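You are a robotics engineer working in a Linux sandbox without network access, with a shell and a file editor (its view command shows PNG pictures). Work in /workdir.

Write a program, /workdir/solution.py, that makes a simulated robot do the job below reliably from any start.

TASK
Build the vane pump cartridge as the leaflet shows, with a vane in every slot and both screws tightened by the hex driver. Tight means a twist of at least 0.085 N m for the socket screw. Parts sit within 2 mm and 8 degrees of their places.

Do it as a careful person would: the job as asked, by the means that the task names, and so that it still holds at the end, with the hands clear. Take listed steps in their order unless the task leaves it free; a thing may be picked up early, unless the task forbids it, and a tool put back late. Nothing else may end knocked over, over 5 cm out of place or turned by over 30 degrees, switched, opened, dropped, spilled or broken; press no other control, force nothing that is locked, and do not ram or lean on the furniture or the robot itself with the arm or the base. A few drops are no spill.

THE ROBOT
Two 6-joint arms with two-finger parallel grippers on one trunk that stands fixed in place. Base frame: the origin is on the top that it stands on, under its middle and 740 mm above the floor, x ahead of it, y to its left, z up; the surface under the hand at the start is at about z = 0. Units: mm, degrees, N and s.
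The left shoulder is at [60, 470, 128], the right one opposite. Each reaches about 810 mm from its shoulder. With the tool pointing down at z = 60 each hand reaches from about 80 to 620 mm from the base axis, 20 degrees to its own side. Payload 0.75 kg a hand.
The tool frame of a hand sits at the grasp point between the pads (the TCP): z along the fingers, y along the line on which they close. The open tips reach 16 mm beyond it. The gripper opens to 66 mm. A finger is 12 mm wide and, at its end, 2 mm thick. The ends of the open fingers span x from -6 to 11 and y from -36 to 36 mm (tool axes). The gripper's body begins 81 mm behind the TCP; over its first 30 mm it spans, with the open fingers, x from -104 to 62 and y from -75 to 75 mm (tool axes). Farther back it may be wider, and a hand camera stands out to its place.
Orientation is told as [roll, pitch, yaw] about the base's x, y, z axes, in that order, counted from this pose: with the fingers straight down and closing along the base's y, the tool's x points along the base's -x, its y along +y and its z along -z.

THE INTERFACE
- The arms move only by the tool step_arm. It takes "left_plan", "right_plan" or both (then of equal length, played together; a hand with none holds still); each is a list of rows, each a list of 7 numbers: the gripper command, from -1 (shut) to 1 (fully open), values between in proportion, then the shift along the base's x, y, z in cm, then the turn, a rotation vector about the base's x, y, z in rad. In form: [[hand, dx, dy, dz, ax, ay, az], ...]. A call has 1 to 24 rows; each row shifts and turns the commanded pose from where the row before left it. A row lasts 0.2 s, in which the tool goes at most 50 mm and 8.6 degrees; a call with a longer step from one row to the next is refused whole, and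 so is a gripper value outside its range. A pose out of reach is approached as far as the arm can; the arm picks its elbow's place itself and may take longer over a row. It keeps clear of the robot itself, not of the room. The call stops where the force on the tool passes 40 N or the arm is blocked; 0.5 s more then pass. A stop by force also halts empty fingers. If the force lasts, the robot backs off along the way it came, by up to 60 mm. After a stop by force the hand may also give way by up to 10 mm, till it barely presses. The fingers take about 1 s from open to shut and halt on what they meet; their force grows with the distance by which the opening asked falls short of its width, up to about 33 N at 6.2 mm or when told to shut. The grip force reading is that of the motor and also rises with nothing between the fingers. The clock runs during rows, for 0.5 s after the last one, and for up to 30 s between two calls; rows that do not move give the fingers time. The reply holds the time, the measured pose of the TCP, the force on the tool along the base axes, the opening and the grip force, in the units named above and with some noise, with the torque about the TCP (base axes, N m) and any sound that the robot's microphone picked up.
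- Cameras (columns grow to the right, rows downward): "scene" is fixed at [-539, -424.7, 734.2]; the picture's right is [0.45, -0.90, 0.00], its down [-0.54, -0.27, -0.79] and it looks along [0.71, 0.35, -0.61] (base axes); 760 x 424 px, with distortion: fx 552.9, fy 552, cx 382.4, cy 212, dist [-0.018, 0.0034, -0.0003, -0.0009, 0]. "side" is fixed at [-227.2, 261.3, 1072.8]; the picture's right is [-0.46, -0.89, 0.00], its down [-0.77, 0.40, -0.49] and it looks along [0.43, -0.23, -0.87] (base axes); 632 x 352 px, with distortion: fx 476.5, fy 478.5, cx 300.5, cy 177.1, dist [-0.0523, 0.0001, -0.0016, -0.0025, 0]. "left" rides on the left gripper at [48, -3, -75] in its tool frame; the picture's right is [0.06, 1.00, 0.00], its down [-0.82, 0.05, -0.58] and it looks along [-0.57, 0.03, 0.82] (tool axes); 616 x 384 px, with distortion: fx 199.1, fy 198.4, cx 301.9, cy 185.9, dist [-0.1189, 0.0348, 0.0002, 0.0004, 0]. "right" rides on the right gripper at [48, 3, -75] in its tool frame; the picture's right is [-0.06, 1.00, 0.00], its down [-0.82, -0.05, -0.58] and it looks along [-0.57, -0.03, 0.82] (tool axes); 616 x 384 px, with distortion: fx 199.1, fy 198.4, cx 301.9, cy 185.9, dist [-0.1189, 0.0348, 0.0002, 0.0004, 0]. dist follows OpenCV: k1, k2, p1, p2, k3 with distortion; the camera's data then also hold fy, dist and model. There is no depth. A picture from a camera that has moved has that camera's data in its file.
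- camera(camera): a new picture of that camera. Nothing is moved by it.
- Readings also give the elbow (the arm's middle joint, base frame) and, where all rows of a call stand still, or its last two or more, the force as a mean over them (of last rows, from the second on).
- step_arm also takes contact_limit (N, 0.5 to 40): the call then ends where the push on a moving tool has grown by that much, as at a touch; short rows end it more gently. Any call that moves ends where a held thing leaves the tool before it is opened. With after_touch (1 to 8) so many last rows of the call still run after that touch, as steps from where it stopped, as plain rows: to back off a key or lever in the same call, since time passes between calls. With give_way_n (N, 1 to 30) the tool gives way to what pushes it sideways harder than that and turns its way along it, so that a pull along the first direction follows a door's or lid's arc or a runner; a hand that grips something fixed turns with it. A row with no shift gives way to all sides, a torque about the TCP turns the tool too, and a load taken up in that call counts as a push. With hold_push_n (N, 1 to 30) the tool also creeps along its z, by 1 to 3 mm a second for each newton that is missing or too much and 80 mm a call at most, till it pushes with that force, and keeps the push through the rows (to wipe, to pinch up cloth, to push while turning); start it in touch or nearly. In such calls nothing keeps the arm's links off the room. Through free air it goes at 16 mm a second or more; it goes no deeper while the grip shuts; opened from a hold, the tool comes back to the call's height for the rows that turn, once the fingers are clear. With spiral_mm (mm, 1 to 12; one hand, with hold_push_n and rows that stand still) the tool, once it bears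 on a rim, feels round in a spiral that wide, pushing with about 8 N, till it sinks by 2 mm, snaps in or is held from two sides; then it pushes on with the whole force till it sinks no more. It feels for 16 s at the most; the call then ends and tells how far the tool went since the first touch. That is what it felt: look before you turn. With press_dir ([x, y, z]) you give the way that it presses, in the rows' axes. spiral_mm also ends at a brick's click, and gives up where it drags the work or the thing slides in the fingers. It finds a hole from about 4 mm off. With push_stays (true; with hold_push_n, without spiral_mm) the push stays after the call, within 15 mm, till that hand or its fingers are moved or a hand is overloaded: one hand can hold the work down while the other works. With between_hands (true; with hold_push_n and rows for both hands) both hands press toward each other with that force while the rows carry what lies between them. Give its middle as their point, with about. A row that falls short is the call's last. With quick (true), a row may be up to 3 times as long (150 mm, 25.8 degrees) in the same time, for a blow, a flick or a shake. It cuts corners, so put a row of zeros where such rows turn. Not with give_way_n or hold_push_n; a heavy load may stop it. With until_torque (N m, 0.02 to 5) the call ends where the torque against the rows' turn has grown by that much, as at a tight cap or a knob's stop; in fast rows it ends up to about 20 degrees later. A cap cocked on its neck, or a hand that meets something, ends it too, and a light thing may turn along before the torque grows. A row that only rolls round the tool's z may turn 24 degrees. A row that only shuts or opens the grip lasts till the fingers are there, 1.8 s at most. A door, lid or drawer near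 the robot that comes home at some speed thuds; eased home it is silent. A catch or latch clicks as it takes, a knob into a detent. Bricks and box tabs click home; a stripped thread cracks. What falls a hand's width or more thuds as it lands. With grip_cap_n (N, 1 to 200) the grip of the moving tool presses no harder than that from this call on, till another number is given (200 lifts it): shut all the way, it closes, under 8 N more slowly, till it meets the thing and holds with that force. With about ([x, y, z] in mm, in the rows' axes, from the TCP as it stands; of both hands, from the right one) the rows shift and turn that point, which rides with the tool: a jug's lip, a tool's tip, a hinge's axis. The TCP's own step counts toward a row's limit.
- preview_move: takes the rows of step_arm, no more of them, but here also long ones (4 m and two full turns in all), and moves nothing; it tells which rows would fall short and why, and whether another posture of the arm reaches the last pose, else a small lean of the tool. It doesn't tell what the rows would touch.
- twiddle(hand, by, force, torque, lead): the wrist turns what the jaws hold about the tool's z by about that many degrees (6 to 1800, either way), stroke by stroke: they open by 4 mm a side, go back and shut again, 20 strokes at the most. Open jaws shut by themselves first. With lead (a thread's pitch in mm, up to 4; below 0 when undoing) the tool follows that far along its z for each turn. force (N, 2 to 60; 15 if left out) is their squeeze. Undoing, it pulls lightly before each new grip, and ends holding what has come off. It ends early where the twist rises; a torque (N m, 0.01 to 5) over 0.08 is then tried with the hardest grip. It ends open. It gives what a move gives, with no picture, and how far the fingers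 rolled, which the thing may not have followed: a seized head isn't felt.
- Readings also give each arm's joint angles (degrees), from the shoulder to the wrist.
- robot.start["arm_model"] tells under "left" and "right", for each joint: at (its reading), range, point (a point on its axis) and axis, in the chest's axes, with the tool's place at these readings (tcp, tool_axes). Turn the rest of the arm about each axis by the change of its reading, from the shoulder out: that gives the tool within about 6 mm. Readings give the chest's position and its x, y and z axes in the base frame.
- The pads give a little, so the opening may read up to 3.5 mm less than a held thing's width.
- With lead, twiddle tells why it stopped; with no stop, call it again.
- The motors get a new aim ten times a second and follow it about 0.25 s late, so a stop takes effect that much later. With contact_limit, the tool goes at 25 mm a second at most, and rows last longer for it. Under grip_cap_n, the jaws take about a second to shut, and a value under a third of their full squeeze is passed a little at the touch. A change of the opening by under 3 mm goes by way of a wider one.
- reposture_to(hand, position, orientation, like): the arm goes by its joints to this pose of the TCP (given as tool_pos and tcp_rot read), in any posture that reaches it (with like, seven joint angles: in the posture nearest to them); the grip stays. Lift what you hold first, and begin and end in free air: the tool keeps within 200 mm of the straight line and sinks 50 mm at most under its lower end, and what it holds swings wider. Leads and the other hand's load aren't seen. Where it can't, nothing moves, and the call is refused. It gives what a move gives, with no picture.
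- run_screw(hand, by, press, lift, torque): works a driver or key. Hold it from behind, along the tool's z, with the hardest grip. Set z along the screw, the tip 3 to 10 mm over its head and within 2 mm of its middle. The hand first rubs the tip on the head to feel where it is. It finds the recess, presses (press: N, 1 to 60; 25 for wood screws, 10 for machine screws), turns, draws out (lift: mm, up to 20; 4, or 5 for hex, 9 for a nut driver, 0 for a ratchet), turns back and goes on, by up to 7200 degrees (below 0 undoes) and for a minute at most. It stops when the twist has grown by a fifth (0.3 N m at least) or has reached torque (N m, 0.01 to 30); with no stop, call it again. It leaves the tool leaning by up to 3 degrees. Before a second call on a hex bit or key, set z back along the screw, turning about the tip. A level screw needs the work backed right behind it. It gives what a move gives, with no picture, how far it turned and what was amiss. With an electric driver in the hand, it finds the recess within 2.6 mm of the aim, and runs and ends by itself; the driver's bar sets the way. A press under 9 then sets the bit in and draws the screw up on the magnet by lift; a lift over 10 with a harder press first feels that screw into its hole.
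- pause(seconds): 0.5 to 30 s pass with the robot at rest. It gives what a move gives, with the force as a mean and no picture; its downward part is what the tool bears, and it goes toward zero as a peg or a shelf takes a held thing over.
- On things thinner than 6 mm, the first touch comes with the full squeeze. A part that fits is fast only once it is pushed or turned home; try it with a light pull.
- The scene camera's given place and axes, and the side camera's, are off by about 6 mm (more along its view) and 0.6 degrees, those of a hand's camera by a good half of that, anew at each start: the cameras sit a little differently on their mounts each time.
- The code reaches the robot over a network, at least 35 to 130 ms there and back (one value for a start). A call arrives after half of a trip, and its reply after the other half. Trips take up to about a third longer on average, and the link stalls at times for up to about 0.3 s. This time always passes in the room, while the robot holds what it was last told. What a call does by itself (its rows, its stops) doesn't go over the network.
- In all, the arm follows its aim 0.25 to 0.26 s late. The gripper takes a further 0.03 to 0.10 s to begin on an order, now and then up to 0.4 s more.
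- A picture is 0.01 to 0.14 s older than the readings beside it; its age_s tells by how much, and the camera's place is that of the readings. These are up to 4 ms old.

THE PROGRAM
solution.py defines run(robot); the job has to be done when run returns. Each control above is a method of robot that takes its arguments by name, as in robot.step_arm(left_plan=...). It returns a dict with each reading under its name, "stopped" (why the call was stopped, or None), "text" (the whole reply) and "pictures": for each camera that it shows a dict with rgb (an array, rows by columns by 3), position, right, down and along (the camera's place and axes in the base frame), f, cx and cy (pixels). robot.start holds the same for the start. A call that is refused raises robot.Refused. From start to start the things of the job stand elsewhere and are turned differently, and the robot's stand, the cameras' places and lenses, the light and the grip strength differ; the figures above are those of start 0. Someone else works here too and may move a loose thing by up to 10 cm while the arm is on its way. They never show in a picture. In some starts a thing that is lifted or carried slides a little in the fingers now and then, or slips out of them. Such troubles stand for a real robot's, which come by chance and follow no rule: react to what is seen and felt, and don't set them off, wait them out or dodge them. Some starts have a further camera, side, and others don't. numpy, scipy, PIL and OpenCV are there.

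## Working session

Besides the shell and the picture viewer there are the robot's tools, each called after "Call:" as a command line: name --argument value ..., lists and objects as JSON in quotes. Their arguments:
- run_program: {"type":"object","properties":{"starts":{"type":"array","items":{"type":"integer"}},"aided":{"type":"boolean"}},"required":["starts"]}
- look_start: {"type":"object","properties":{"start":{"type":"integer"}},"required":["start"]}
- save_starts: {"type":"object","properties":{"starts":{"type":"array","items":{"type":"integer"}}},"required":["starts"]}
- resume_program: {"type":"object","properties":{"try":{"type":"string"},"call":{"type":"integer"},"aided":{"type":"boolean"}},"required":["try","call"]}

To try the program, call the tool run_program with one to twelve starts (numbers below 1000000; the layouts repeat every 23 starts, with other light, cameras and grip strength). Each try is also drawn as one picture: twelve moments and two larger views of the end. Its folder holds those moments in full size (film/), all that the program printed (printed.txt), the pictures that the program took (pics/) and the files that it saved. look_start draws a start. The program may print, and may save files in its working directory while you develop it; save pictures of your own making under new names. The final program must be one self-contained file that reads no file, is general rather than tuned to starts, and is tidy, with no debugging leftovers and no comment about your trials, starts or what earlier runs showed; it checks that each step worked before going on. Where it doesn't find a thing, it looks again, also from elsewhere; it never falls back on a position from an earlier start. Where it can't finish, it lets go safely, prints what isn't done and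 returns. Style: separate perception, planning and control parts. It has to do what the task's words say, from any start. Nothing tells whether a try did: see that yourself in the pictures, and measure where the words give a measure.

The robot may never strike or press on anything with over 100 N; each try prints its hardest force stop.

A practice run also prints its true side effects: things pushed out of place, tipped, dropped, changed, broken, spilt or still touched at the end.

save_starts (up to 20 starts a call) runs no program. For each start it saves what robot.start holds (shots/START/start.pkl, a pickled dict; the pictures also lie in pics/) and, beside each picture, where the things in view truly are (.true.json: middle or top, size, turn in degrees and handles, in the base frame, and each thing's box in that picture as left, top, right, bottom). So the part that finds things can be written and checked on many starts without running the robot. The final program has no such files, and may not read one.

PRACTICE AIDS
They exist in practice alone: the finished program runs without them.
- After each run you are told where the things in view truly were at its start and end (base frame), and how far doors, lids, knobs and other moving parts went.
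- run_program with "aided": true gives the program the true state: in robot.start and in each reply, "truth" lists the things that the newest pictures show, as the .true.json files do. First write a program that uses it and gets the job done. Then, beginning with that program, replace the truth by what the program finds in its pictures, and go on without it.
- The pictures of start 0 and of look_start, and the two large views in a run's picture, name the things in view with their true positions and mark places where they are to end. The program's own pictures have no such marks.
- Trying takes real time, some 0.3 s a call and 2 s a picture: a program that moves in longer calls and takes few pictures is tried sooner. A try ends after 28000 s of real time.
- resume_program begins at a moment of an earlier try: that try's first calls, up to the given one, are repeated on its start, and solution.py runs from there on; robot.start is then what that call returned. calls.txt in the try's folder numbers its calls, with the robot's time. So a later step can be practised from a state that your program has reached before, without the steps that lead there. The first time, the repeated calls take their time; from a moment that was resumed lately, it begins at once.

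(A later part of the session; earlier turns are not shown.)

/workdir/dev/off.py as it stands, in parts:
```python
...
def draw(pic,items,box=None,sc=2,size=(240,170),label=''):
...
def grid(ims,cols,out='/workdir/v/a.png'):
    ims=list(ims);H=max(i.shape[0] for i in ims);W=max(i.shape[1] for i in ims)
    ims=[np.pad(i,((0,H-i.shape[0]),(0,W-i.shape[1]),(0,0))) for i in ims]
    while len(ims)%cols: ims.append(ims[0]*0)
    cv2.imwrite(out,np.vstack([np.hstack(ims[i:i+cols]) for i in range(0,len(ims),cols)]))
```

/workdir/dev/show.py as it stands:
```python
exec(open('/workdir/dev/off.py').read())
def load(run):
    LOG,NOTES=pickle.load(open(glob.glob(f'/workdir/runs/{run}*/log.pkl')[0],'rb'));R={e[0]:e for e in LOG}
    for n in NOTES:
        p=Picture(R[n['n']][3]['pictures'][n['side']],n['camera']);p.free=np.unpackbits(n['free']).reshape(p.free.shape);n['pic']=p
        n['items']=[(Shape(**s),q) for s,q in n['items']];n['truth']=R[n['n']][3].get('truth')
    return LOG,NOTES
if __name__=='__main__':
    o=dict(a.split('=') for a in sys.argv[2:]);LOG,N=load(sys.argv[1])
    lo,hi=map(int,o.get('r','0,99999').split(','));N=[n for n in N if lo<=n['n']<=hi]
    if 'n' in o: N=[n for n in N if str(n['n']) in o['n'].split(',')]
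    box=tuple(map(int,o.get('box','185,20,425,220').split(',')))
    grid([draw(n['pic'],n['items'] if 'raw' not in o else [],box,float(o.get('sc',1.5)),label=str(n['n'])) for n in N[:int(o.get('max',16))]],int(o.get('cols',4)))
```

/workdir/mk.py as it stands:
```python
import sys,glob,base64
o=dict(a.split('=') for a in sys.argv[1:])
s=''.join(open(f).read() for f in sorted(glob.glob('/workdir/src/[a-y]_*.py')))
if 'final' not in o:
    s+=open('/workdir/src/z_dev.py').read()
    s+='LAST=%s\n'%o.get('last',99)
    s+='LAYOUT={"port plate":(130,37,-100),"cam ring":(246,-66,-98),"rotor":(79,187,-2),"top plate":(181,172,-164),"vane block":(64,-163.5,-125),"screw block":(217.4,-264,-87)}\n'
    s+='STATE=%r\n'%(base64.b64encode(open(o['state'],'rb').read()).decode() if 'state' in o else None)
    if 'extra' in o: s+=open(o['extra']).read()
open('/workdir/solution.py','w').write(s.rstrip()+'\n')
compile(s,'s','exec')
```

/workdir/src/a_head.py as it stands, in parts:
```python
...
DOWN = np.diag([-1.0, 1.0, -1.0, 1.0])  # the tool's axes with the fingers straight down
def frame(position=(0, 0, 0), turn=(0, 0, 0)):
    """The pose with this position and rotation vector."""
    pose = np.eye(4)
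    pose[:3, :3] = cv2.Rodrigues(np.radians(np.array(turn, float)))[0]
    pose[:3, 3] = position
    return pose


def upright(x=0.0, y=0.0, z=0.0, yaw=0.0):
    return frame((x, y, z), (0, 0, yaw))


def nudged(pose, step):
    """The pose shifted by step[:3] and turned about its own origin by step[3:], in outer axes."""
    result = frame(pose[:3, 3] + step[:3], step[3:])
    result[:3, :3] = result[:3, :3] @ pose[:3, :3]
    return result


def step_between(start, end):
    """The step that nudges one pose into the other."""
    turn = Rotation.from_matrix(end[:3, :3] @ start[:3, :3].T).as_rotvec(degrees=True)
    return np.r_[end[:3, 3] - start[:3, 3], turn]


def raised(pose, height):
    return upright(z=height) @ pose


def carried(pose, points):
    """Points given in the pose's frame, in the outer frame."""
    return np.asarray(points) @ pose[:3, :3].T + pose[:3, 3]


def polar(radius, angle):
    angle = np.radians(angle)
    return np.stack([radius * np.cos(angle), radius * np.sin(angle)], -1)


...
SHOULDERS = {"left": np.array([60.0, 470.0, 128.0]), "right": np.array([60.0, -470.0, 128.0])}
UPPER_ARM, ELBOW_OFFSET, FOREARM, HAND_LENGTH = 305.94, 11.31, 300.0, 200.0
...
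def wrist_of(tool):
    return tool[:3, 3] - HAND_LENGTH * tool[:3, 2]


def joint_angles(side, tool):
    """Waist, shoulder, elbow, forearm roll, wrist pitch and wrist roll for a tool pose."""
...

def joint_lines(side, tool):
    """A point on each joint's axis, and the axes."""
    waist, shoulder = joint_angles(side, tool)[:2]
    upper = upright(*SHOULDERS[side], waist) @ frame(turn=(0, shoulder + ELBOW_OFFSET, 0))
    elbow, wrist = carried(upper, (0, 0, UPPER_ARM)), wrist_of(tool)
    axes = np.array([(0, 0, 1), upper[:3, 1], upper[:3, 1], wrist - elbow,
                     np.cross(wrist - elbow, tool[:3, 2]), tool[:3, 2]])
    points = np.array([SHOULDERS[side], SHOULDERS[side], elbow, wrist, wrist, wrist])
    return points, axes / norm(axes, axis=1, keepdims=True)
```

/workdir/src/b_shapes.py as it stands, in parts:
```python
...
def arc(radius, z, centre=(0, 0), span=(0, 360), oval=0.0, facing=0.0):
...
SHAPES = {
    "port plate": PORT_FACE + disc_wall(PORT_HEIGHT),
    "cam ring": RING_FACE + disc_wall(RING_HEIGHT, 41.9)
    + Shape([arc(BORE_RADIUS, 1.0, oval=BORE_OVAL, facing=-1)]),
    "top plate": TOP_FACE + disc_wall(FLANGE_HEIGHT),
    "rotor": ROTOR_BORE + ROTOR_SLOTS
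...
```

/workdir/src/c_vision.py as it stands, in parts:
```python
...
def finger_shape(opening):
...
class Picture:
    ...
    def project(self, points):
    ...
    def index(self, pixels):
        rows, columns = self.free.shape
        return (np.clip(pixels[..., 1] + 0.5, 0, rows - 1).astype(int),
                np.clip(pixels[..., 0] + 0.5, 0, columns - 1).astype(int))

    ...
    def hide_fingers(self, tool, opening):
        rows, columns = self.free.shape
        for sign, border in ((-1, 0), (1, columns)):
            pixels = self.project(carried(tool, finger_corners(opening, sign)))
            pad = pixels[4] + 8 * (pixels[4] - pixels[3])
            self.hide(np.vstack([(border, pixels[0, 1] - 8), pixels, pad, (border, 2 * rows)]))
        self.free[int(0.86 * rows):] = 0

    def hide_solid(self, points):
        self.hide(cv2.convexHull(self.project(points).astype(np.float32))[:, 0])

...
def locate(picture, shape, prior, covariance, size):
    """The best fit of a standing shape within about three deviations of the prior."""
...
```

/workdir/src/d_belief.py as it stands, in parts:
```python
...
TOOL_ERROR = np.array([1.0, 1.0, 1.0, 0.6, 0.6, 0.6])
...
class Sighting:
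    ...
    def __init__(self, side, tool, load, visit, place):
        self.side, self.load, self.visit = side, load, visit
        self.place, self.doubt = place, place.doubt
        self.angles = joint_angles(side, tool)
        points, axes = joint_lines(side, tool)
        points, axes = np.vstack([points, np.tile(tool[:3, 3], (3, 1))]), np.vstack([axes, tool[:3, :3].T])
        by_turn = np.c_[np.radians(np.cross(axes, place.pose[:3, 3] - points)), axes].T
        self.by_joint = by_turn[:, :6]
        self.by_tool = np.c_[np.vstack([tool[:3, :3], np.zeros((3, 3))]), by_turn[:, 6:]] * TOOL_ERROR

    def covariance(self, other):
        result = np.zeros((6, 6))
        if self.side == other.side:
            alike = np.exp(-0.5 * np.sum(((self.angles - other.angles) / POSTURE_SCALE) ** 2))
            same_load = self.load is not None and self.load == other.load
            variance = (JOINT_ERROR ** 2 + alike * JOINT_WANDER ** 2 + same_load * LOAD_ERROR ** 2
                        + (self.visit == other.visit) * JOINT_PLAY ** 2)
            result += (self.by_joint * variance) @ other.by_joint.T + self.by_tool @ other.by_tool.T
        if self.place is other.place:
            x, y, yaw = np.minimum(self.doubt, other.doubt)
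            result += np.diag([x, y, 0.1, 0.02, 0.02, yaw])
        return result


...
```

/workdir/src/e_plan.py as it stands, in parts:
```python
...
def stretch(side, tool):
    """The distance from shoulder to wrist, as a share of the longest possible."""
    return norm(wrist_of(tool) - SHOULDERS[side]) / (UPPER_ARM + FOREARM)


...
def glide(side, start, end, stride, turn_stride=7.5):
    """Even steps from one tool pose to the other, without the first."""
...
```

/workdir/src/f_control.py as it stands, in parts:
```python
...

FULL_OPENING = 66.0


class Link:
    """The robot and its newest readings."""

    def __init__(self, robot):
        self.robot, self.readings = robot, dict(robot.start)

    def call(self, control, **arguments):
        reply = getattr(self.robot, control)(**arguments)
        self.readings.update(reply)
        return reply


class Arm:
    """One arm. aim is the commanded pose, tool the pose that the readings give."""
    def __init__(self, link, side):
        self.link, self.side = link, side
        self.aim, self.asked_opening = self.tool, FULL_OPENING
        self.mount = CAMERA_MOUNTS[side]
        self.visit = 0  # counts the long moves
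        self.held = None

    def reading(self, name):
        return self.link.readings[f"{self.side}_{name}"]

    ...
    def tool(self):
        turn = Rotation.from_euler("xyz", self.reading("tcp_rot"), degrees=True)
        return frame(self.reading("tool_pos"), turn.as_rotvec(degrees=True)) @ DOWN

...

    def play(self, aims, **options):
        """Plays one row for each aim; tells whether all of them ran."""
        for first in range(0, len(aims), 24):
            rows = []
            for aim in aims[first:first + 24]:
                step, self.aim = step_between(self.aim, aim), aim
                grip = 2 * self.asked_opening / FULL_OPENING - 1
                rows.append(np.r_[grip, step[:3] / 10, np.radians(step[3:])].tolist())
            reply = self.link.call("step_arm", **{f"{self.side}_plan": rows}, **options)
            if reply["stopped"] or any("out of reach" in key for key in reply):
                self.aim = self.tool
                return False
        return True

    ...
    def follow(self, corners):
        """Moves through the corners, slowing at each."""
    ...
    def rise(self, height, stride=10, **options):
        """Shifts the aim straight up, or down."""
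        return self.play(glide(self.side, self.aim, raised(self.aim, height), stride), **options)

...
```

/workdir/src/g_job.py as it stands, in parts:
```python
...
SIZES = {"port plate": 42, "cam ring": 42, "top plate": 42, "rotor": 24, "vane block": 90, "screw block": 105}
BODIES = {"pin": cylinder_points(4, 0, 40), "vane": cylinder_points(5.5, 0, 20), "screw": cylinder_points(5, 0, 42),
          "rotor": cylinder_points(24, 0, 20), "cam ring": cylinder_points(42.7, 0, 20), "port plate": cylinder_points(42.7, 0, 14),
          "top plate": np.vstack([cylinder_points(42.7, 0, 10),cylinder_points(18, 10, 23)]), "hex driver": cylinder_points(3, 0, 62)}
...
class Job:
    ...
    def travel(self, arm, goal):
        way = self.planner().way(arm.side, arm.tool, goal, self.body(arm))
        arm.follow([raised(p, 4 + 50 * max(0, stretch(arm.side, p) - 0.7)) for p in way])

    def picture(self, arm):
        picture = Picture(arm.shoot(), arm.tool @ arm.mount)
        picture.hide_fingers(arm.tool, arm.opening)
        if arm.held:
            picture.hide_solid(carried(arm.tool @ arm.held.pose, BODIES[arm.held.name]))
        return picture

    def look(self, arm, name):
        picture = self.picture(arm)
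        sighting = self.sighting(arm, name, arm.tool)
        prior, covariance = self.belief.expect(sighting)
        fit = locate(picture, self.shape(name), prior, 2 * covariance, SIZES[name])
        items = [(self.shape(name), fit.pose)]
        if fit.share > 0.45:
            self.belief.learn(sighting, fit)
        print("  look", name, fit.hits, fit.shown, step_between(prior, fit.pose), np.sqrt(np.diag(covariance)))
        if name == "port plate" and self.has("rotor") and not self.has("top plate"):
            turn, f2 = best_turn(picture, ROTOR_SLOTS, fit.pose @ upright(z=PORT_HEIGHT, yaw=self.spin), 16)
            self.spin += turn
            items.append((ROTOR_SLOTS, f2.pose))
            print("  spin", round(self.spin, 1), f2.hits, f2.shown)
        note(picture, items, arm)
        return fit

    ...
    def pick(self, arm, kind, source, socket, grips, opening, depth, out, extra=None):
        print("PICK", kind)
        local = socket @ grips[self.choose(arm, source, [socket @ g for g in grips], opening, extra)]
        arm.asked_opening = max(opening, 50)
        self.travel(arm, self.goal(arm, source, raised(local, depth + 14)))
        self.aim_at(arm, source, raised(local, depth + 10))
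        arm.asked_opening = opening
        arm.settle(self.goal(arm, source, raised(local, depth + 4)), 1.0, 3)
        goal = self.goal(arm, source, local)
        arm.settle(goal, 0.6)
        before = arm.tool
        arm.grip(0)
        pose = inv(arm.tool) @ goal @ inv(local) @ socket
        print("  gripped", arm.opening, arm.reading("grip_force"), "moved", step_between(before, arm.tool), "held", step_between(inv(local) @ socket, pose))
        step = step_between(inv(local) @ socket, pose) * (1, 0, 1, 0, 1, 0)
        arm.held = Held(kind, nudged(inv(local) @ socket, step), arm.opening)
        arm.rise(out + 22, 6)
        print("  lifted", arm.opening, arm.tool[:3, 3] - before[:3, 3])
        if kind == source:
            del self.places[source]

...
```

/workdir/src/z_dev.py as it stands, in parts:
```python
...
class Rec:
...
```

View /workdir/v/a.png

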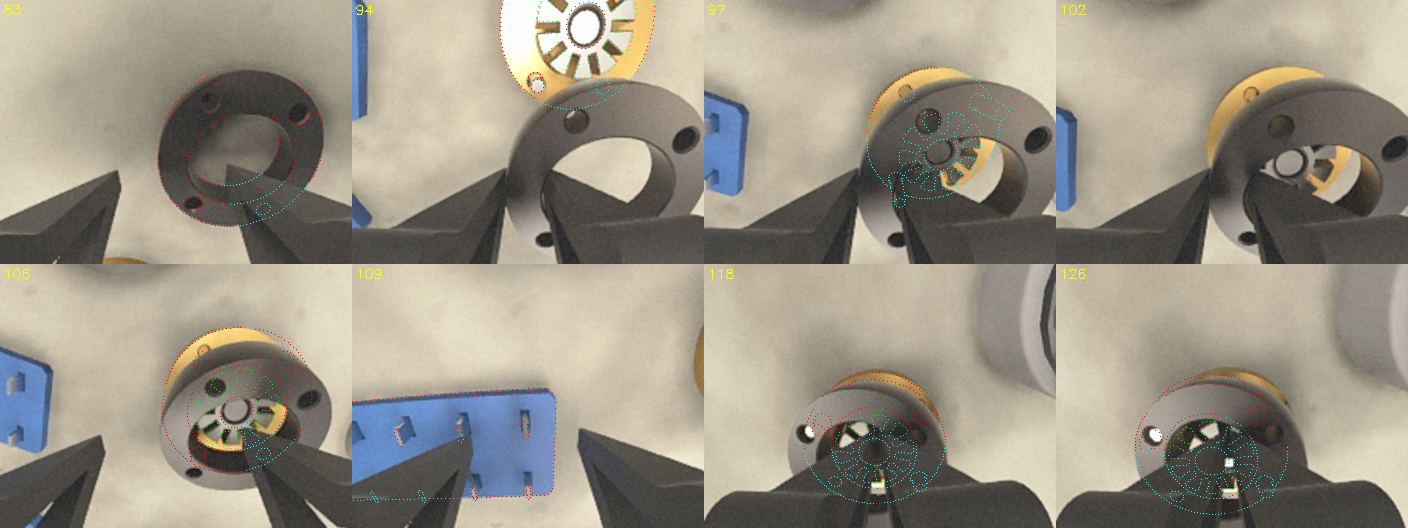

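```bash
cd /workdir && cat > dev/t3.py <<'E'
__name__='x';exec(open('/workdir/dev/show.py').read())
LOG,N=load('010');ims=[]
for n in N[:5]:
    print(n['n'],[(t['name'],t['centre'],t['yaw'],t['tilt'],t['foot_top_z']) for t in n['truth'] if t['name'] in('cam ring','locating pin')])
    if n['held']:
        p=n['pic'];p.free[:]=1;p.hide_fingers(n['tool'],n['opening']);pr=n['tool']@n['held']['pose']
        f=locate(p,SHAPES['cam ring'],pr,np.diag([2,2,3,5,5,3.])**2,42);print(f.hits,f.shown,step_between(n['held']['pose'],inv(n['tool'])@f.pose))
        ims.append(draw(p,[(SHAPES['cam ring'],f.pose),(SHAPES['cam ring'],pr),(finger_shape(n['opening']),n['tool'])],(260,50,490,240),3))
grid(ims,2)
for e in LOG[:30]:
    if e[1]=='step_arm': print(e[0],e[3]['t'],e[3]['right_tool_pos'],e[3]['right_tcp_rot'],e[3]['right_contact_force'],e[3]['right_ft_torque'],[(t['centre'],t['tilt']) for t in e[3].get('truth',[]) if t['name']=='cam ring'])
E
python3 dev/t3.py
```

```text
83 [('cam ring', [246.0, -66.0, 10.0], -98.0, 0, [0.0, 20.0]), ('locating pin', [149.0, 10.0, 24.0], -140.0, 0, [4.0, 44.0]), ('locating pin', [110.0, 65.0, 24.0], 60.0, 0, [4.0, 44.0])]
94 [('cam ring', [191.0, 28.0, 76.0], 76.0, 0, [65.0, 86.0]), ('locating pin', [149.0, 10.0, 24.0], -140.0, 0, [4.0, 44.0]), ('locating pin', [110.0, 65.0, 24.0], 60.0, 0, [4.0, 44.0])]
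152 188 [-2.19 -0.4  -0.26  0.83  0.7   3.06]
97 [('cam ring', [131.0, 36.0, 65.0], 77.0, 0, [54.0, 75.0]), ('locating pin', [149.0, 10.0, 24.0], -140.0, 0, [4.0, 44.0]), ('locating pin', [110.0, 65.0, 24.0], 60.0, 0, [4.0, 44.0])]
154 188 [-2.2  -0.4  -0.27  0.66  0.52  3.08]
102 [('cam ring', [133.0, 40.0, 50.0], 77.0, 7, [33.0, 67.0]), ('locating pin', [150.0, 11.0, 24.0], -140.0, 6, [4.0, 44.0]), ('locating pin', [110.0, 67.0, 24.0], 61.0, 6, [3.0, 44.0])]
104 182 [-1.61  0.27 -2.   -3.35  3.97 -6.92]
106 [('cam ring', [135.0, 36.0, 47.0], 79.0, 13, [27.0, 67.0]), ('locating pin', [151.0, 9.0, 24.0], -140.0, 8, [4.0, 45.0]), ('locating pin', [110.0, 65.0, 24.0], 61.0, 3, [4.0, 44.0])]
79 124.8 [248.0, -438.6, 222.5] [0.1, -0.1, 0.0] [1.3, -0.1, 0.7] [0.02, 0.01, -0.03] [([246.0, -66.0, 10.0], 0)]
80 130.3 [245.7, -53.7, 235.1] [1.5, -1.9, 161.9] [-6.2, -15.5, -7.0] [0.15, -0.19, -0.03] [([246.0, -66.0, 10.0], 0)]
81 132.7 [243.9, -36.0, 63.2] [0.8, -1.6, 169.7] [0.3, 2.1, 5.0] [-0.27, -0.01, 0.0] [([246.0, -66.0, 10.0], 0)]
82 134.3 [246.5, -31.4, 47.2] [0.2, -1.3, 169.7] [0.5, 1.6, 3.9] [-0.18, 0.19, -0.05] [([246.0, -66.0, 10.0], 0)]
84 136.2 [248.2, -32.3, 40.4] [0.0, -0.7, 169.2] [1.5, 0.5, 3.6] [-0.17, 0.17, -0.04] [([246.0, -66.0, 10.0], 0)]
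85 137.8 [248.2, -32.3, 40.3] [0.1, -0.7, 169.2] [1.7, 2.7, 5.2] [-0.19, 0.19, -0.02] [([246.0, -66.0, 10.0], 0)]
86 139.4 [247.0, -31.6, 40.0] [0.0, -0.7, 169.2] [0.7, 2.8, 4.4] [-0.25, 0.0, 0.04] [([246.0, -66.0, 10.0], 0)]
87 141.0 [246.8, -31.6, 21.7] [0.0, -0.7, 169.2] [1.0, 3.1, 4.5] [-0.26, 0.0, 0.07] [([246.0, -66.0, 10.0], 0)]
88 142.2 [246.2, -32.6, 19.7] [0.4, -0.8, 169.0] [-3.2, -7.3, 2.4] [0.44, -0.12, 0.0] [([244.0, -66.0, 10.0], 0)]
89 143.7 [243.4, -39.1, 22.9] [2.7, -1.3, 169.0] [-0.4, -0.9, -10.9] [0.39, -0.21, 0.05] [([241.0, -73.0, 14.0], 2)]
90 149.1 [194.2, -21.7, 83.9] [-1.9, 1.9, 16.5] [-2.1, -5.9, -9.6] [-0.02, -0.16, 0.01] [([182.0, 10.0, 72.0], 3)]
91 150.7 [185.3, -16.6, 89.1] [-2.4, 0.7, -12.5] [-4.0, -13.0, -8.0] [0.02, -0.14, 0.04] [([190.0, 18.0, 77.0], 3)]
92 152.3 [186.0, -3.7, 90.8] [0.8, 1.6, -12.5] [1.1, 2.2, 0.3] [-0.44, -0.03, 0.01] [([191.0, 31.0, 81.0], 1)]
93 153.9 [185.9, -7.0, 86.0] [0.0, 1.7, -12.6] [0.5, 0.3, -0.1] [-0.44, 0.21, 0.0] [([191.0, 28.0, 76.0], 0)]
95 156.2 [127.9, 1.9, 80.0] [-0.5, 1.0, -11.5] [0.2, 3.0, 0.0] [-0.41, 0.18, 0.01] [([132.0, 37.0, 69.0], 1)]
96 157.9 [127.2, 1.3, 75.4] [-0.3, 1.3, -11.7] [0.2, 0.8, 0.1] [-0.43, -0.04, 0.05] [([131.0, 36.0, 65.0], 0)]
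98 159.7 [128.5, 2.2, 69.2] [-0.3, 1.3, -11.8] [-0.2, 1.8, 0.4] [-0.44, -0.05, 0.0] [([133.0, 37.0, 59.0], 0)]
99 160.9 [128.8, 3.0, 64.3] [0.0, 1.4, -11.9] [0.2, 0.7, 1.8] [-0.31, -0.03, 0.05] [([133.0, 38.0, 54.0], 0)]
100 162.1 [128.8, 4.4, 61.9] [0.5, 1.5, -11.9] [0.1, 2.0, 4.0] [-0.17, 0.07, 0.05] [([133.0, 39.0, 53.0], 2)]
101 163.6 [128.9, 5.3, 57.7] [0.8, 1.6, -12.0] [-1.6, -5.0, 10.0] [0.07, 0.07, 0.0] [([133.0, 40.0, 50.0], 7)]
103 165.5 [129.4, 5.3, 57.7] [0.8, 1.6, -12.0] [1.1, 3.1, 0.6] [-0.21, 0.15, 0.04] [([135.0, 36.0, 47.0], 14)]
104 167.2 [128.8, 0.2, 78.7] [-1.9, 1.4, -12.0] [0.4, 1.7, -7.4] [0.25, -0.03, 0.06] [([135.0, 36.0, 47.0], 13)]
105 168.6 [129.0, 0.6, 80.9] [-1.9, 1.4, -12.0] [0.5, -0.2, -6.2] [0.23, 0.0, 0.01] [([135.0, 36.0, 47.0], 13)]
107 171.4 [87.6, -101.7, 62.7] [-0.9, 0.0, -36.8] [1.1, 2.1, 3.7] [-0.21, 0.12, 0.01] [([135.0, 36.0, 47.0], 13)]
108 173.1 [87.8, -98.6, 51.8] [-0.7, 0.6, -36.8] [-0.8, 2.4, 5.0] [-0.25, -0.07, 0.05] [([135.0, 36.0, 47.0], 13)]
```

View /workdir/v/a.png

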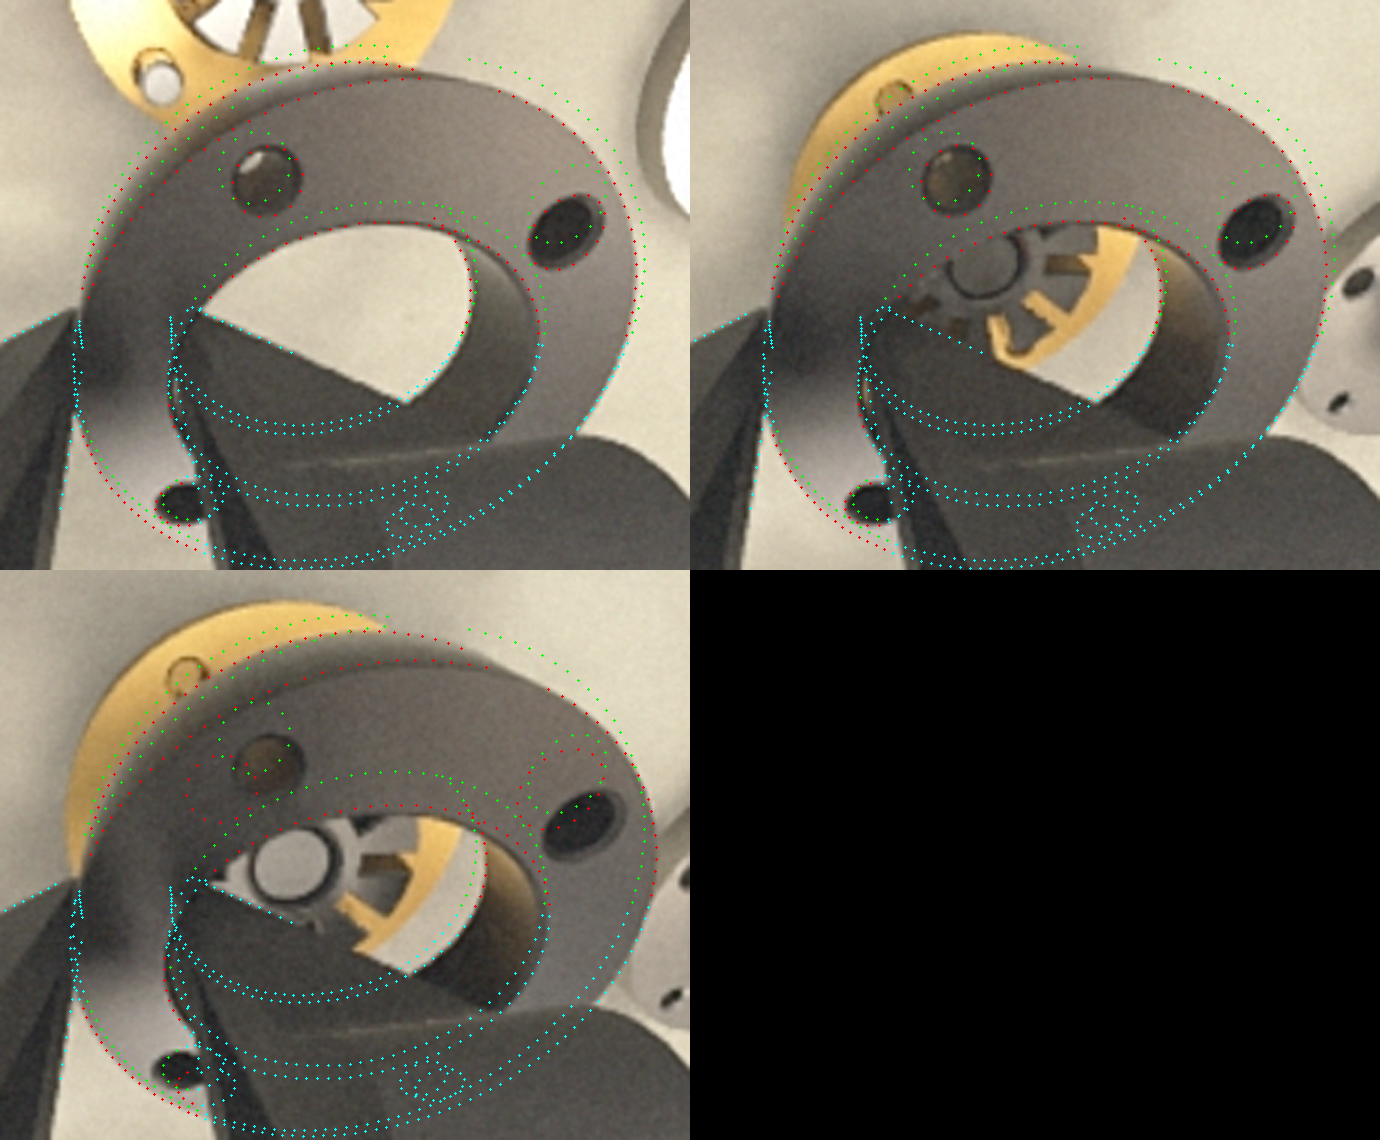

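```bash
cd /workdir && cat > dev/x1.py <<'E'
def run(robot):
    R=Rec(robot);link=Link(R);A=[Arm(link,s) for s in SHOULDERS];rng=np.random.default_rng(3);out=[]
    def both(paths):
        n=max(map(len,paths));paths=[[a.aim]*(n-len(p))+p for a,p in zip(A,paths)]
        for f in range(0,n,24):
            k={};rec=[]
            for a,p in zip(A,paths):
                rows=[];rec.append([a.side,a.tool,[a.aim]+p[f:f+24]])
                for aim in p[f:f+24]:
                    s=step_between(a.aim,aim);a.aim=aim;rows.append(np.r_[0,s[:3]/10,np.radians(s[3:])].tolist())
                k[a.side+'_plan']=rows
            link.call('step_arm',**k)
            for a,r in zip(A,rec): out.append(r+[a.tool,link.readings['t'],a.reading('contact_force'),a.reading('ft_torque')])
    def to(P,stride=30,still=1): both([glide(a.side,a.aim,p,stride)+[p]*still for a,p in zip(A,P)])
    to([raised(a.aim,210-a.aim[2,3]) for a in A])
    to([upright(250,.93*SHOULDERS[a.side][1],210)@DOWN for a in A])
    for rl,rr in((220,480),(300,400),(400,300),(500,220)):
        P=[upright(*(SHOULDERS[a.side][:2]+polar(r,s*78)),200,s*50)@DOWN for a,r,s in zip(A,(rl,rr),(-1,1))]
        to(P);P=[raised(p,-25) for p in P]
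        to(P,10)
        to([raised(p,30) for p in P],6,0);to(P,6,0);to(P,still=20);to([raised(p,30) for p in P],15,0);to(P,15,0)
        for i in range(4): to([nudged(raised(p,15),rng.uniform(-1,1,6)*[20,20,15,5,5,8]) for p in P],15,0)
        to([raised(p,25) for p in P])
    pickle.dump(out,open('out.pkl','wb'))
E
python3 mk.py extra=dev/x1.py
```

```text
(no output)
```

Call:
run_program --starts '[0,7,3]' --aided true

```text
start 0: the program ran to its end; ended at 85 s after 50 calls; force stops 0; side effects: none; picture: runs/011_start0/film.png
truly, at the start (base frame, mm): port plate middle [130.0, 37.0, 16.0], turned -100.0 degrees; cam ring middle [246.0, -66.0, 10.0], turned -98.0 degrees; slotted rotor middle [79.0, 187.0, 10.0], turned -2.0 degrees; top plate middle [181.0, 172.0, 12.0], turned -164.0 degrees; vane middle [86.0, -96.0, 14.0], turned -35.0 degrees; vane middle [67.0, -124.0, 14.0], turned -35.0 degrees; vane middle [47.0, -151.0, 14.0], turned -35.0 degrees; vane middle [27.0, -179.0, 14.0], turned -35.0 degrees; vane middle [8.0, -207.0, 14.0], turned -35.0 degrees; vane middle [120.0, -120.0, 14.0], turned -35.0 degrees; vane middle [101.0, -148.0, 14.0], turned -35.0 degrees; vane middle [81.0, -176.0, 14.0], turned -35.0 degrees; vane middle [62.0, -203.0, 14.0], turned -35.0 degrees; vane middle [42.0, -231.0, 14.0], turned -35.0 degrees; locating pin middle [213.0, -179.0, 24.0], turned -87.0 degrees; locating pin middle [215.0, -217.0, 24.0], turned -87.0 degrees
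truly, at the end (base frame, mm): port plate middle [130.0, 37.0, 16.0], turned -100.0 degrees; cam ring middle [246.0, -66.0, 10.0], turned -98.0 degrees; slotted rotor middle [79.0, 187.0, 10.0], turned -2.0 degrees; top plate middle [181.0, 172.0, 12.0], turned -164.0 degrees; vane middle [86.0, -96.0, 14.0], turned -35.0 degrees; vane middle [67.0, -124.0, 14.0], turned -35.0 degrees; vane middle [47.0, -151.0, 14.0], turned -35.0 degrees; vane middle [27.0, -179.0, 14.0], turned -35.0 degrees; vane middle [8.0, -207.0, 14.0], turned -35.0 degrees; vane middle [120.0, -120.0, 14.0], turned -35.0 degrees; vane middle [101.0, -148.0, 14.0], turned -35.0 degrees; vane middle [81.0, -176.0, 14.0], turned -35.0 degrees; vane middle [62.0, -203.0, 14.0], turned -35.0 degrees; vane middle [42.0, -231.0, 14.0], turned -35.0 degrees; locating pin middle [213.0, -179.0, 24.0], turned -87.0 degrees; locating pin middle [215.0, -217.0, 24.0], turned -87.0 degrees

start 7: the program ran to its end; ended at 83 s after 50 calls; force stops 0; side effects: none; picture: runs/011_start7/film.png
truly, at the start (base frame, mm): port plate middle [139.0, 10.0, 16.0], turned -98.0 degrees; cam ring middle [-13.0, 269.0, 10.0], turned 130.0 degrees; slotted rotor middle [188.0, 347.0, 10.0], turned -176.0 degrees; top plate middle [126.0, 154.0, 12.0], turned -109.0 degrees; vane middle [55.0, -152.0, 14.0], turned 20.0 degrees; vane middle [66.0, -184.0, 14.0], turned 20.0 degrees; vane middle [77.0, -216.0, 14.0], turned 20.0 degrees; vane middle [89.0, -248.0, 14.0], turned 20.0 degrees; vane middle [100.0, -280.0, 14.0], turned 20.0 degrees; vane middle [94.0, -138.0, 14.0], turned 20.0 degrees; vane middle [106.0, -170.0, 14.0], turned 20.0 degrees; vane middle [117.0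, -202.0, 14.0], turned 20.0 degrees; vane middle [128.0, -234.0, 14.0], turned 20.0 degrees; vane middle [140.0, -266.0, 14.0], turned 20.0 degrees; locating pin middle [278.0, -82.0, 24.0], turned -105.0 degrees; locating pin middle [268.0, -118.0, 24.0], turned -105.0 degrees
truly, at the end (base frame, mm): port plate middle [139.0, 10.0, 16.0], turned -98.0 degrees; cam ring middle [-13.0, 269.0, 10.0], turned 130.0 degrees; slotted rotor middle [188.0, 347.0, 10.0], turned -176.0 degrees; top plate middle [126.0, 154.0, 12.0], turned -109.0 degrees; vane middle [55.0, -152.0, 14.0], turned 20.0 degrees; vane middle [66.0, -184.0, 14.0], turned 20.0 degrees; vane middle [77.0, -216.0, 14.0], turned 20.0 degrees; vane middle [89.0, -248.0, 14.0], turned 20.0 degrees; locating pin middle [278.0, -82.0, 24.0], turned -105.0 degrees; locating pin middle [268.0, -118.0, 24.0], turned -105.0 degrees; socket screw middle [258.0, -155.0, 25.0], turned -105.0 degrees; socket screw middle [248.0, -192.0, 25.0], turned -105.0 degrees; hex driver middle [233.0, -246.0, 71.0], turned -105.0 degrees; vane block middle [97.0, -209.0, 5.0], turned -70.0 degrees; screw block middle [256.0, -164.0, 17.0], turned -105.0 degrees; leaflet middle [497.0, 33.0, 133.0], turned -87.0 degrees

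start 3: the program ran to its end; ended at 84 s after 50 calls; force stops 0; side effects: none; picture: runs/011_start3/film.png
truly, at the start (base frame, mm): port plate middle [153.0, 18.0, 16.0], turned -175.0 degrees; cam ring middle [210.0, -319.0, 10.0], turned -101.0 degrees; slotted rotor middle [126.0, -149.0, 10.0], turned 80.0 degrees; top plate middle [64.0, -310.0, 12.0], turned 56.0 degrees; vane middle [211.0, 203.0, 14.0], turned -168.0 degrees; vane middle [204.0, 236.0, 14.0], turned -168.0 degrees; vane middle [197.0, 269.0, 14.0], turned -168.0 degrees; vane middle [190.0, 303.0, 14.0], turned -168.0 degrees; vane middle [183.0, 336.0, 14.0], turned -168.0 degrees; vane middle [170.0, 194.0, 14.0], turned -168.0 degrees; vane middle [163.0, 227.0, 14.0], turned -168.0 degrees; vane middle [156.0, 261.0, 14.0], turned -168.0 degrees; vane middle [149.0, 294.0, 14.0], turned -168.0 degrees; vane middle [142.0, 327.0, 14.0], turned -168.0 degrees; locating pin middle [-22.0, 132.0, 24.0], turned 66.0 degrees; locating pin middle [-7.0, 166.0, 24.0], turned 66.0 degrees
truly, at the end (base frame, mm): port plate middle [153.0, 18.0, 16.0], turned -175.0 degrees; cam ring middle [210.0, -319.0, 10.0], turned -101.0 degrees; slotted rotor middle [126.0, -149.0, 10.0], turned 80.0 degrees; top plate middle [64.0, -310.0, 12.0], turned 56.0 degrees; vane middle [211.0, 203.0, 14.0], turned -168.0 degrees; vane middle [204.0, 236.0, 14.0], turned -168.0 degrees; vane middle [197.0, 269.0, 14.0], turned -168.0 degrees; vane middle [190.0, 303.0, 14.0], turned -168.0 degrees; vane middle [183.0, 336.0, 14.0], turned -168.0 degrees; vane middle [170.0, 194.0, 14.0], turned -168.0 degrees; vane middle [163.0, 227.0, 14.0], turned -168.0 degrees;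 vane middle [156.0, 261.0, 14.0], turned -168.0 degrees; vane middle [149.0, 294.0, 14.0], turned -168.0 degrees; vane middle [142.0, 327.0, 14.0], turned -168.0 degrees; locating pin middle [-22.0, 132.0, 24.0], turned 66.0 degrees; locating pin middle [-7.0, 166.0, 24.0], turned 66.0 degrees
```

```bash
cd /workdir && cat > dev/t4.py <<'E'
exec(open('/workdir/dev/off.py').read())
for st in(0,7,3):
  O=pickle.load(open(f'runs/011_start{st}/out.pkl','rb'))
  for h in SHOULDERS:
    D=[]
    for s,t0,aims,t1,t,F,M in O:
        if s!=h: continue
        q0,q1,qc=(joint_angles(h,p) for p in(t0,t1,aims[-1]));P,_=joint_lines(h,t1)
        D.append(np.r_[norm((P[3]-P[0])[:2]),qc-q1,q1-q0])
    D=np.array(D)[2:];o=[]
    if st==0 and h=='right': print(np.c_[D[:,:7],D[:,8:10],D[:,11]][[*range(12),*range(36,43)]])
    for j in range(6):
        m=abs(D[:,7+j])>(.5 if j!=1 else 1.);A=np.c_[np.ones(len(D)),D[:,0]/100-3.5,np.sign(D[:,7+j]),np.sign(D[:,7+j])*(D[:,0]/100-3.5)][m];c=np.linalg.lstsq(A,D[m,1+j],rcond=None)[0]
        print(st,h,j,m.sum(),c,(D[m,1+j]-A@c).std().round(2))
E
python3 dev/t4.py
```

```text
0 left 0 16 [-0.    0.01  0.09  0.03] 0.15
0 left 1 15 [-0.17 -0.28  0.7   0.2 ] 0.15
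0 left 2 42 [-0.07 -0.18  0.47  0.06] 0.22
0 left 3 17 [-0.4   0.01  0.22 -0.01] 0.14
0 left 4 43 [-0.08  0.24  0.35  0.03] 0.17
0 left 5 18 [ 0.03 -0.05  0.19  0.11] 0.22
[[477.15  -0.1    0.77  -2.08  -0.14   1.04  -0.41  55.84 -59.77   4.29]
 [477.77  -0.14   0.51  -0.86  -0.09   0.39  -0.44   0.01   3.96  -4.28]
 [479.13  -0.13   0.33  -1.52  -0.1    0.78  -0.34   0.55  -5.67   5.57]
 [480.21  -0.03  -0.05  -0.07  -0.09   0.17  -0.23   0.02   4.89  -5.35]
 [480.39  -0.01  -0.09  -0.25  -0.18   0.22  -0.21   0.04   0.18  -0.05]
 [479.85   0.04   0.12  -0.85  -0.14   0.46  -0.18   0.16  -5.74   5.72]
 [480.98   0.01  -0.24  -0.74  -0.15   0.5   -0.19  -0.01   6.23  -6.  ]
 [480.81   0.21  -0.33  -1.33  -0.37   0.8   -0.03   0.01  -3.4    7.33]
 [460.21  -0.24  -1.06  -0.7    0.18   0.4   -0.18  -4.46  11.73 -15.38]
 [451.36  -0.    -1.22  -1.31  -0.19   0.73  -0.23  -2.08   0.22   2.52]
 [484.8   -0.21   0.71  -1.89   0.47   1.12   0.03   7.47 -12.79   6.58]
 [484.37   0.02  -0.87  -0.94  -0.29   1.06  -0.4   -0.06  -0.75   3.32]
 [219.83  -0.36   0.06   0.26   0.1    0.08  -0.36 -14.76  12.27   2.26]
 [216.48  -0.38   0.81  -0.03   0.11  -0.15  -0.3   -0.13   4.66  -4.75]
 [218.97  -0.33   0.15  -0.82   0.07   0.17  -0.33  -0.03  -4.48   5.63]
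 [216.5   -0.22   0.82   0.07   0.11  -0.27  -0.24   0.02   4.37  -5.51]
 [216.34  -0.13   0.81  -0.17   0.06  -0.1   -0.14   0.01   0.25  -0.16]
 [219.33  -0.14   0.07  -0.9    0.08   0.33  -0.14   0.06  -4.54   5.51]
 [216.27  -0.14   0.88   0.12   0.07  -0.24  -0.15  -0.13   4.25  -5.37]]
0 right 0 18 [-0.08 -0.05  0.13 -0.03] 0.09
0 right 1 17 [ 0.07 -0.27  0.68  0.24] 0.11
0 right 2 42 [-0.7  -0.24  0.46 -0.02] 0.23
0 right 3 16 [0.02 0.03 0.22 0.08] 0.13
0 right 4 40 [ 0.35  0.25  0.21 -0.02] 0.15
0 right 5 20 [-0.12 -0.09  0.2  -0.09] 0.16
7 left 0 17 [ 0.04 -0.11  0.19 -0.07] 0.09
7 left 1 15 [-0.09 -0.32  0.6   0.21] 0.17
7 left 2 42 [-0.12 -0.13  0.43  0.07] 0.22
7 left 3 17 [-0.37  0.04  0.2   0.02] 0.1
7 left 4 43 [-0.18  0.18  0.28  0.  ] 0.18
7 left 5 18 [ 0.08 -0.08  0.23  0.  ] 0.18
7 right 0 17 [-0.23  0.09  0.21 -0.06] 0.13
7 right 1 17 [-0.17 -0.28  0.63  0.14] 0.07
7 right 2 41 [-0.61 -0.15  0.45  0.05] 0.17
7 right 3 16 [ 0.26 -0.05  0.2   0.01] 0.12
7 right 4 39 [0.25 0.15 0.22 0.05] 0.16
7 right 5 19 [-0.34  0.17  0.16 -0.12] 0.19
3 left 0 16 [-0.14 -0.01  0.19 -0.06] 0.16
3 left 1 15 [-0.21 -0.34  0.64  0.16] 0.15
3 left 2 42 [-0.19 -0.05  0.56  0.02] 0.23
3 left 3 17 [ 0.06  0.06  0.19 -0.01] 0.11
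3 left 4 43 [0.01 0.12 0.3  0.03] 0.18
3 left 5 18 [-0.09  0.04  0.24  0.02] 0.21
3 right 0 18 [ 0.43 -0.16  0.08 -0.05] 0.16
3 right 1 17 [ 0.31 -0.33  0.6   0.19] 0.15
3 right 2 42 [ 0.22 -0.33  0.44 -0.02] 0.21
3 right 3 17 [-0.81  0.    0.15  0.02] 0.12
3 right 4 39 [-0.65  0.41  0.27  0.01] 0.15
3 right 5 20 [ 0.36 -0.27  0.18 -0.04] 0.21
```

```bash
cd /workdir && python3 - <<'E'
__name__='x';exec(open('/workdir/dev/show.py').read())
ims=[]
for r,ns in(('009',(19,42)),('010',(118,126))):
    for n in load(r)[1]:
        if n['n'] in ns: ims.append(draw(n['pic'],[],(265,115,335,195),5))
grid(ims,4)
E
cd src && python3 - <<'E'
s=open('f_control.py').read()
s=s.replace('''FULL_OPENING = 66.0
''','''FULL_OPENING = 66.0


def joint_lag(side, tool, heading):
    """By how much the joints trail their command, under gravity and by friction."""
    reach = norm((wrist_of(tool) - SHOULDERS[side])[:2]) / 100
    by_gravity = np.array([0, -0.3, -0.18, 0, 0.2, 0]) * (reach - 3)
    return by_gravity + heading * np.array([0, 0.18 * reach, 0.46, 0, 0.28, 0])
''')
s=s.replace('''        self.mount =''','''        self.sent, self.heading = self.aim, np.zeros(6)
        self.mount =''')
s=s.replace('''                step, self.aim = step_between(self.aim, aim), aim
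                grip''','''                step = self._advance(aim)
                grip''')
s=s.replace('''                self.aim = self.tool
''','''                self.aim = self.sent = self.tool
''')
s=s.replace('''    def play(self''','''    def _advance(self, aim):
        """The step of the command that leads the tool to the next aim, the joints' lag included."""
        change = joint_angles(self.side, aim) - joint_angles(self.side, self.aim)
        if norm(change) < 1e-6:
            return np.zeros(6)
        self.heading = np.clip(self.heading + change / 0.25, -1, 1)
        lead = joint_jacobian(self.side, aim, aim[:3, 3]) @ joint_lag(self.side, aim, self.heading)
        step = step_between(self.sent, nudged(aim, lead))
        step *= min(1, 49 / (norm(step[:3]) + 1e-9), 8.5 / (norm(step[3:]) + 1e-9))
        self.aim, self.sent = aim, nudged(self.sent, step)
        return step

    def play(self''')
open('f_control.py','w').write(s)
s=open('a_head.py').read()
s=s[:s.index('def joint_lines')]+'''def by_turns(centres, axes, point):
    """How a pose at the point is nudged by a degree about each of the axes, as columns."""
    axes = axes / norm(axes, axis=1, keepdims=True)
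    return np.c_[np.radians(np.cross(axes, point - centres)), axes].T


def joint_jacobian(side, tool, point):
    waist, shoulder = joint_angles(side, tool)[:2]
    upper = upright(*SHOULDERS[side], waist) @ frame(turn=(0, shoulder + ELBOW_OFFSET, 0))
    elbow, wrist = carried(upper, (0, 0, UPPER_ARM)), wrist_of(tool)
    axes = np.array([(0, 0, 1), upper[:3, 1], upper[:3, 1], wrist - elbow,
                     np.cross(wrist - elbow, tool[:3, 2]), tool[:3, 2]])
    return by_turns(np.array([SHOULDERS[side], SHOULDERS[side], elbow, wrist, wrist, wrist]), axes, point)


'''
open('a_head.py','w').write(s)
s=open('d_belief.py').read()
a=s.index('        points, axes = joint_lines');b=s.index('    def covariance')
s=s[:a]+'''        self.by_joint = joint_jacobian(side, tool, place.pose[:3, 3])
        self.by_tool = TOOL_ERROR * np.c_[np.vstack([tool[:3, :3], np.zeros((3, 3))]),
                                          by_turns(tool[:3, 3], tool[:3, :3].T, place.pose[:3, 3])]

'''+s[b:]
open('d_belief.py','w').write(s)
s=open('g_job.py').read()
s=s.replace("arm.follow([raised(p, 4 + 50 * max(0, stretch(arm.side, p) - 0.7)) for p in way])","arm.follow([raised(p, 7 if arm.held and arm.held.name in SIZES else 0) for p in way])\n        print('  travel', step_between(goal, arm.tool))")
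s=s.replace('''        if arm.held:
            picture.hide_solid(carried(arm.tool @ arm.held.pose, BODIES[arm.held.name]))
''','''        if arm.held:
            if arm.held.name in SIZES:
                f = locate(picture, SHAPES[arm.held.name], arm.tool @ arm.held.pose, np.diag([1.5, 1.5, 1.5, 1.5, 1.5, 2.5]) ** 2, SIZES[arm.held.name])
                print("  held", f.hits, f.shown, step_between(arm.held.pose, inv(arm.tool) @ f.pose))
                if f.share > .6: arm.held.pose = inv(arm.tool) @ f.pose
            pose = arm.tool @ arm.held.pose
            before = picture.free.copy()
            picture.hide_solid(carried(pose, BODIES[arm.held.name]))
            if arm.held.name == "cam ring":
                for z in (0, 20):
                    before &= cv2.fillPoly(np.zeros_like(before), [np.int32(picture.project(carried(pose, arc(24, z, oval=1.5)[:, :3])) + .5)], 1)
                picture.free |= before
''')
s=s.replace("            self.spin += turn\n","            if f2.share > .55: self.spin += turn\n")
s=s.replace("arm.rise(out + 22, 6)","arm.rise(out + 18, 6)")
open('g_job.py','w').write(s)
E
cd .. && python3 mk.py last=8
```

```text
(no output)
```

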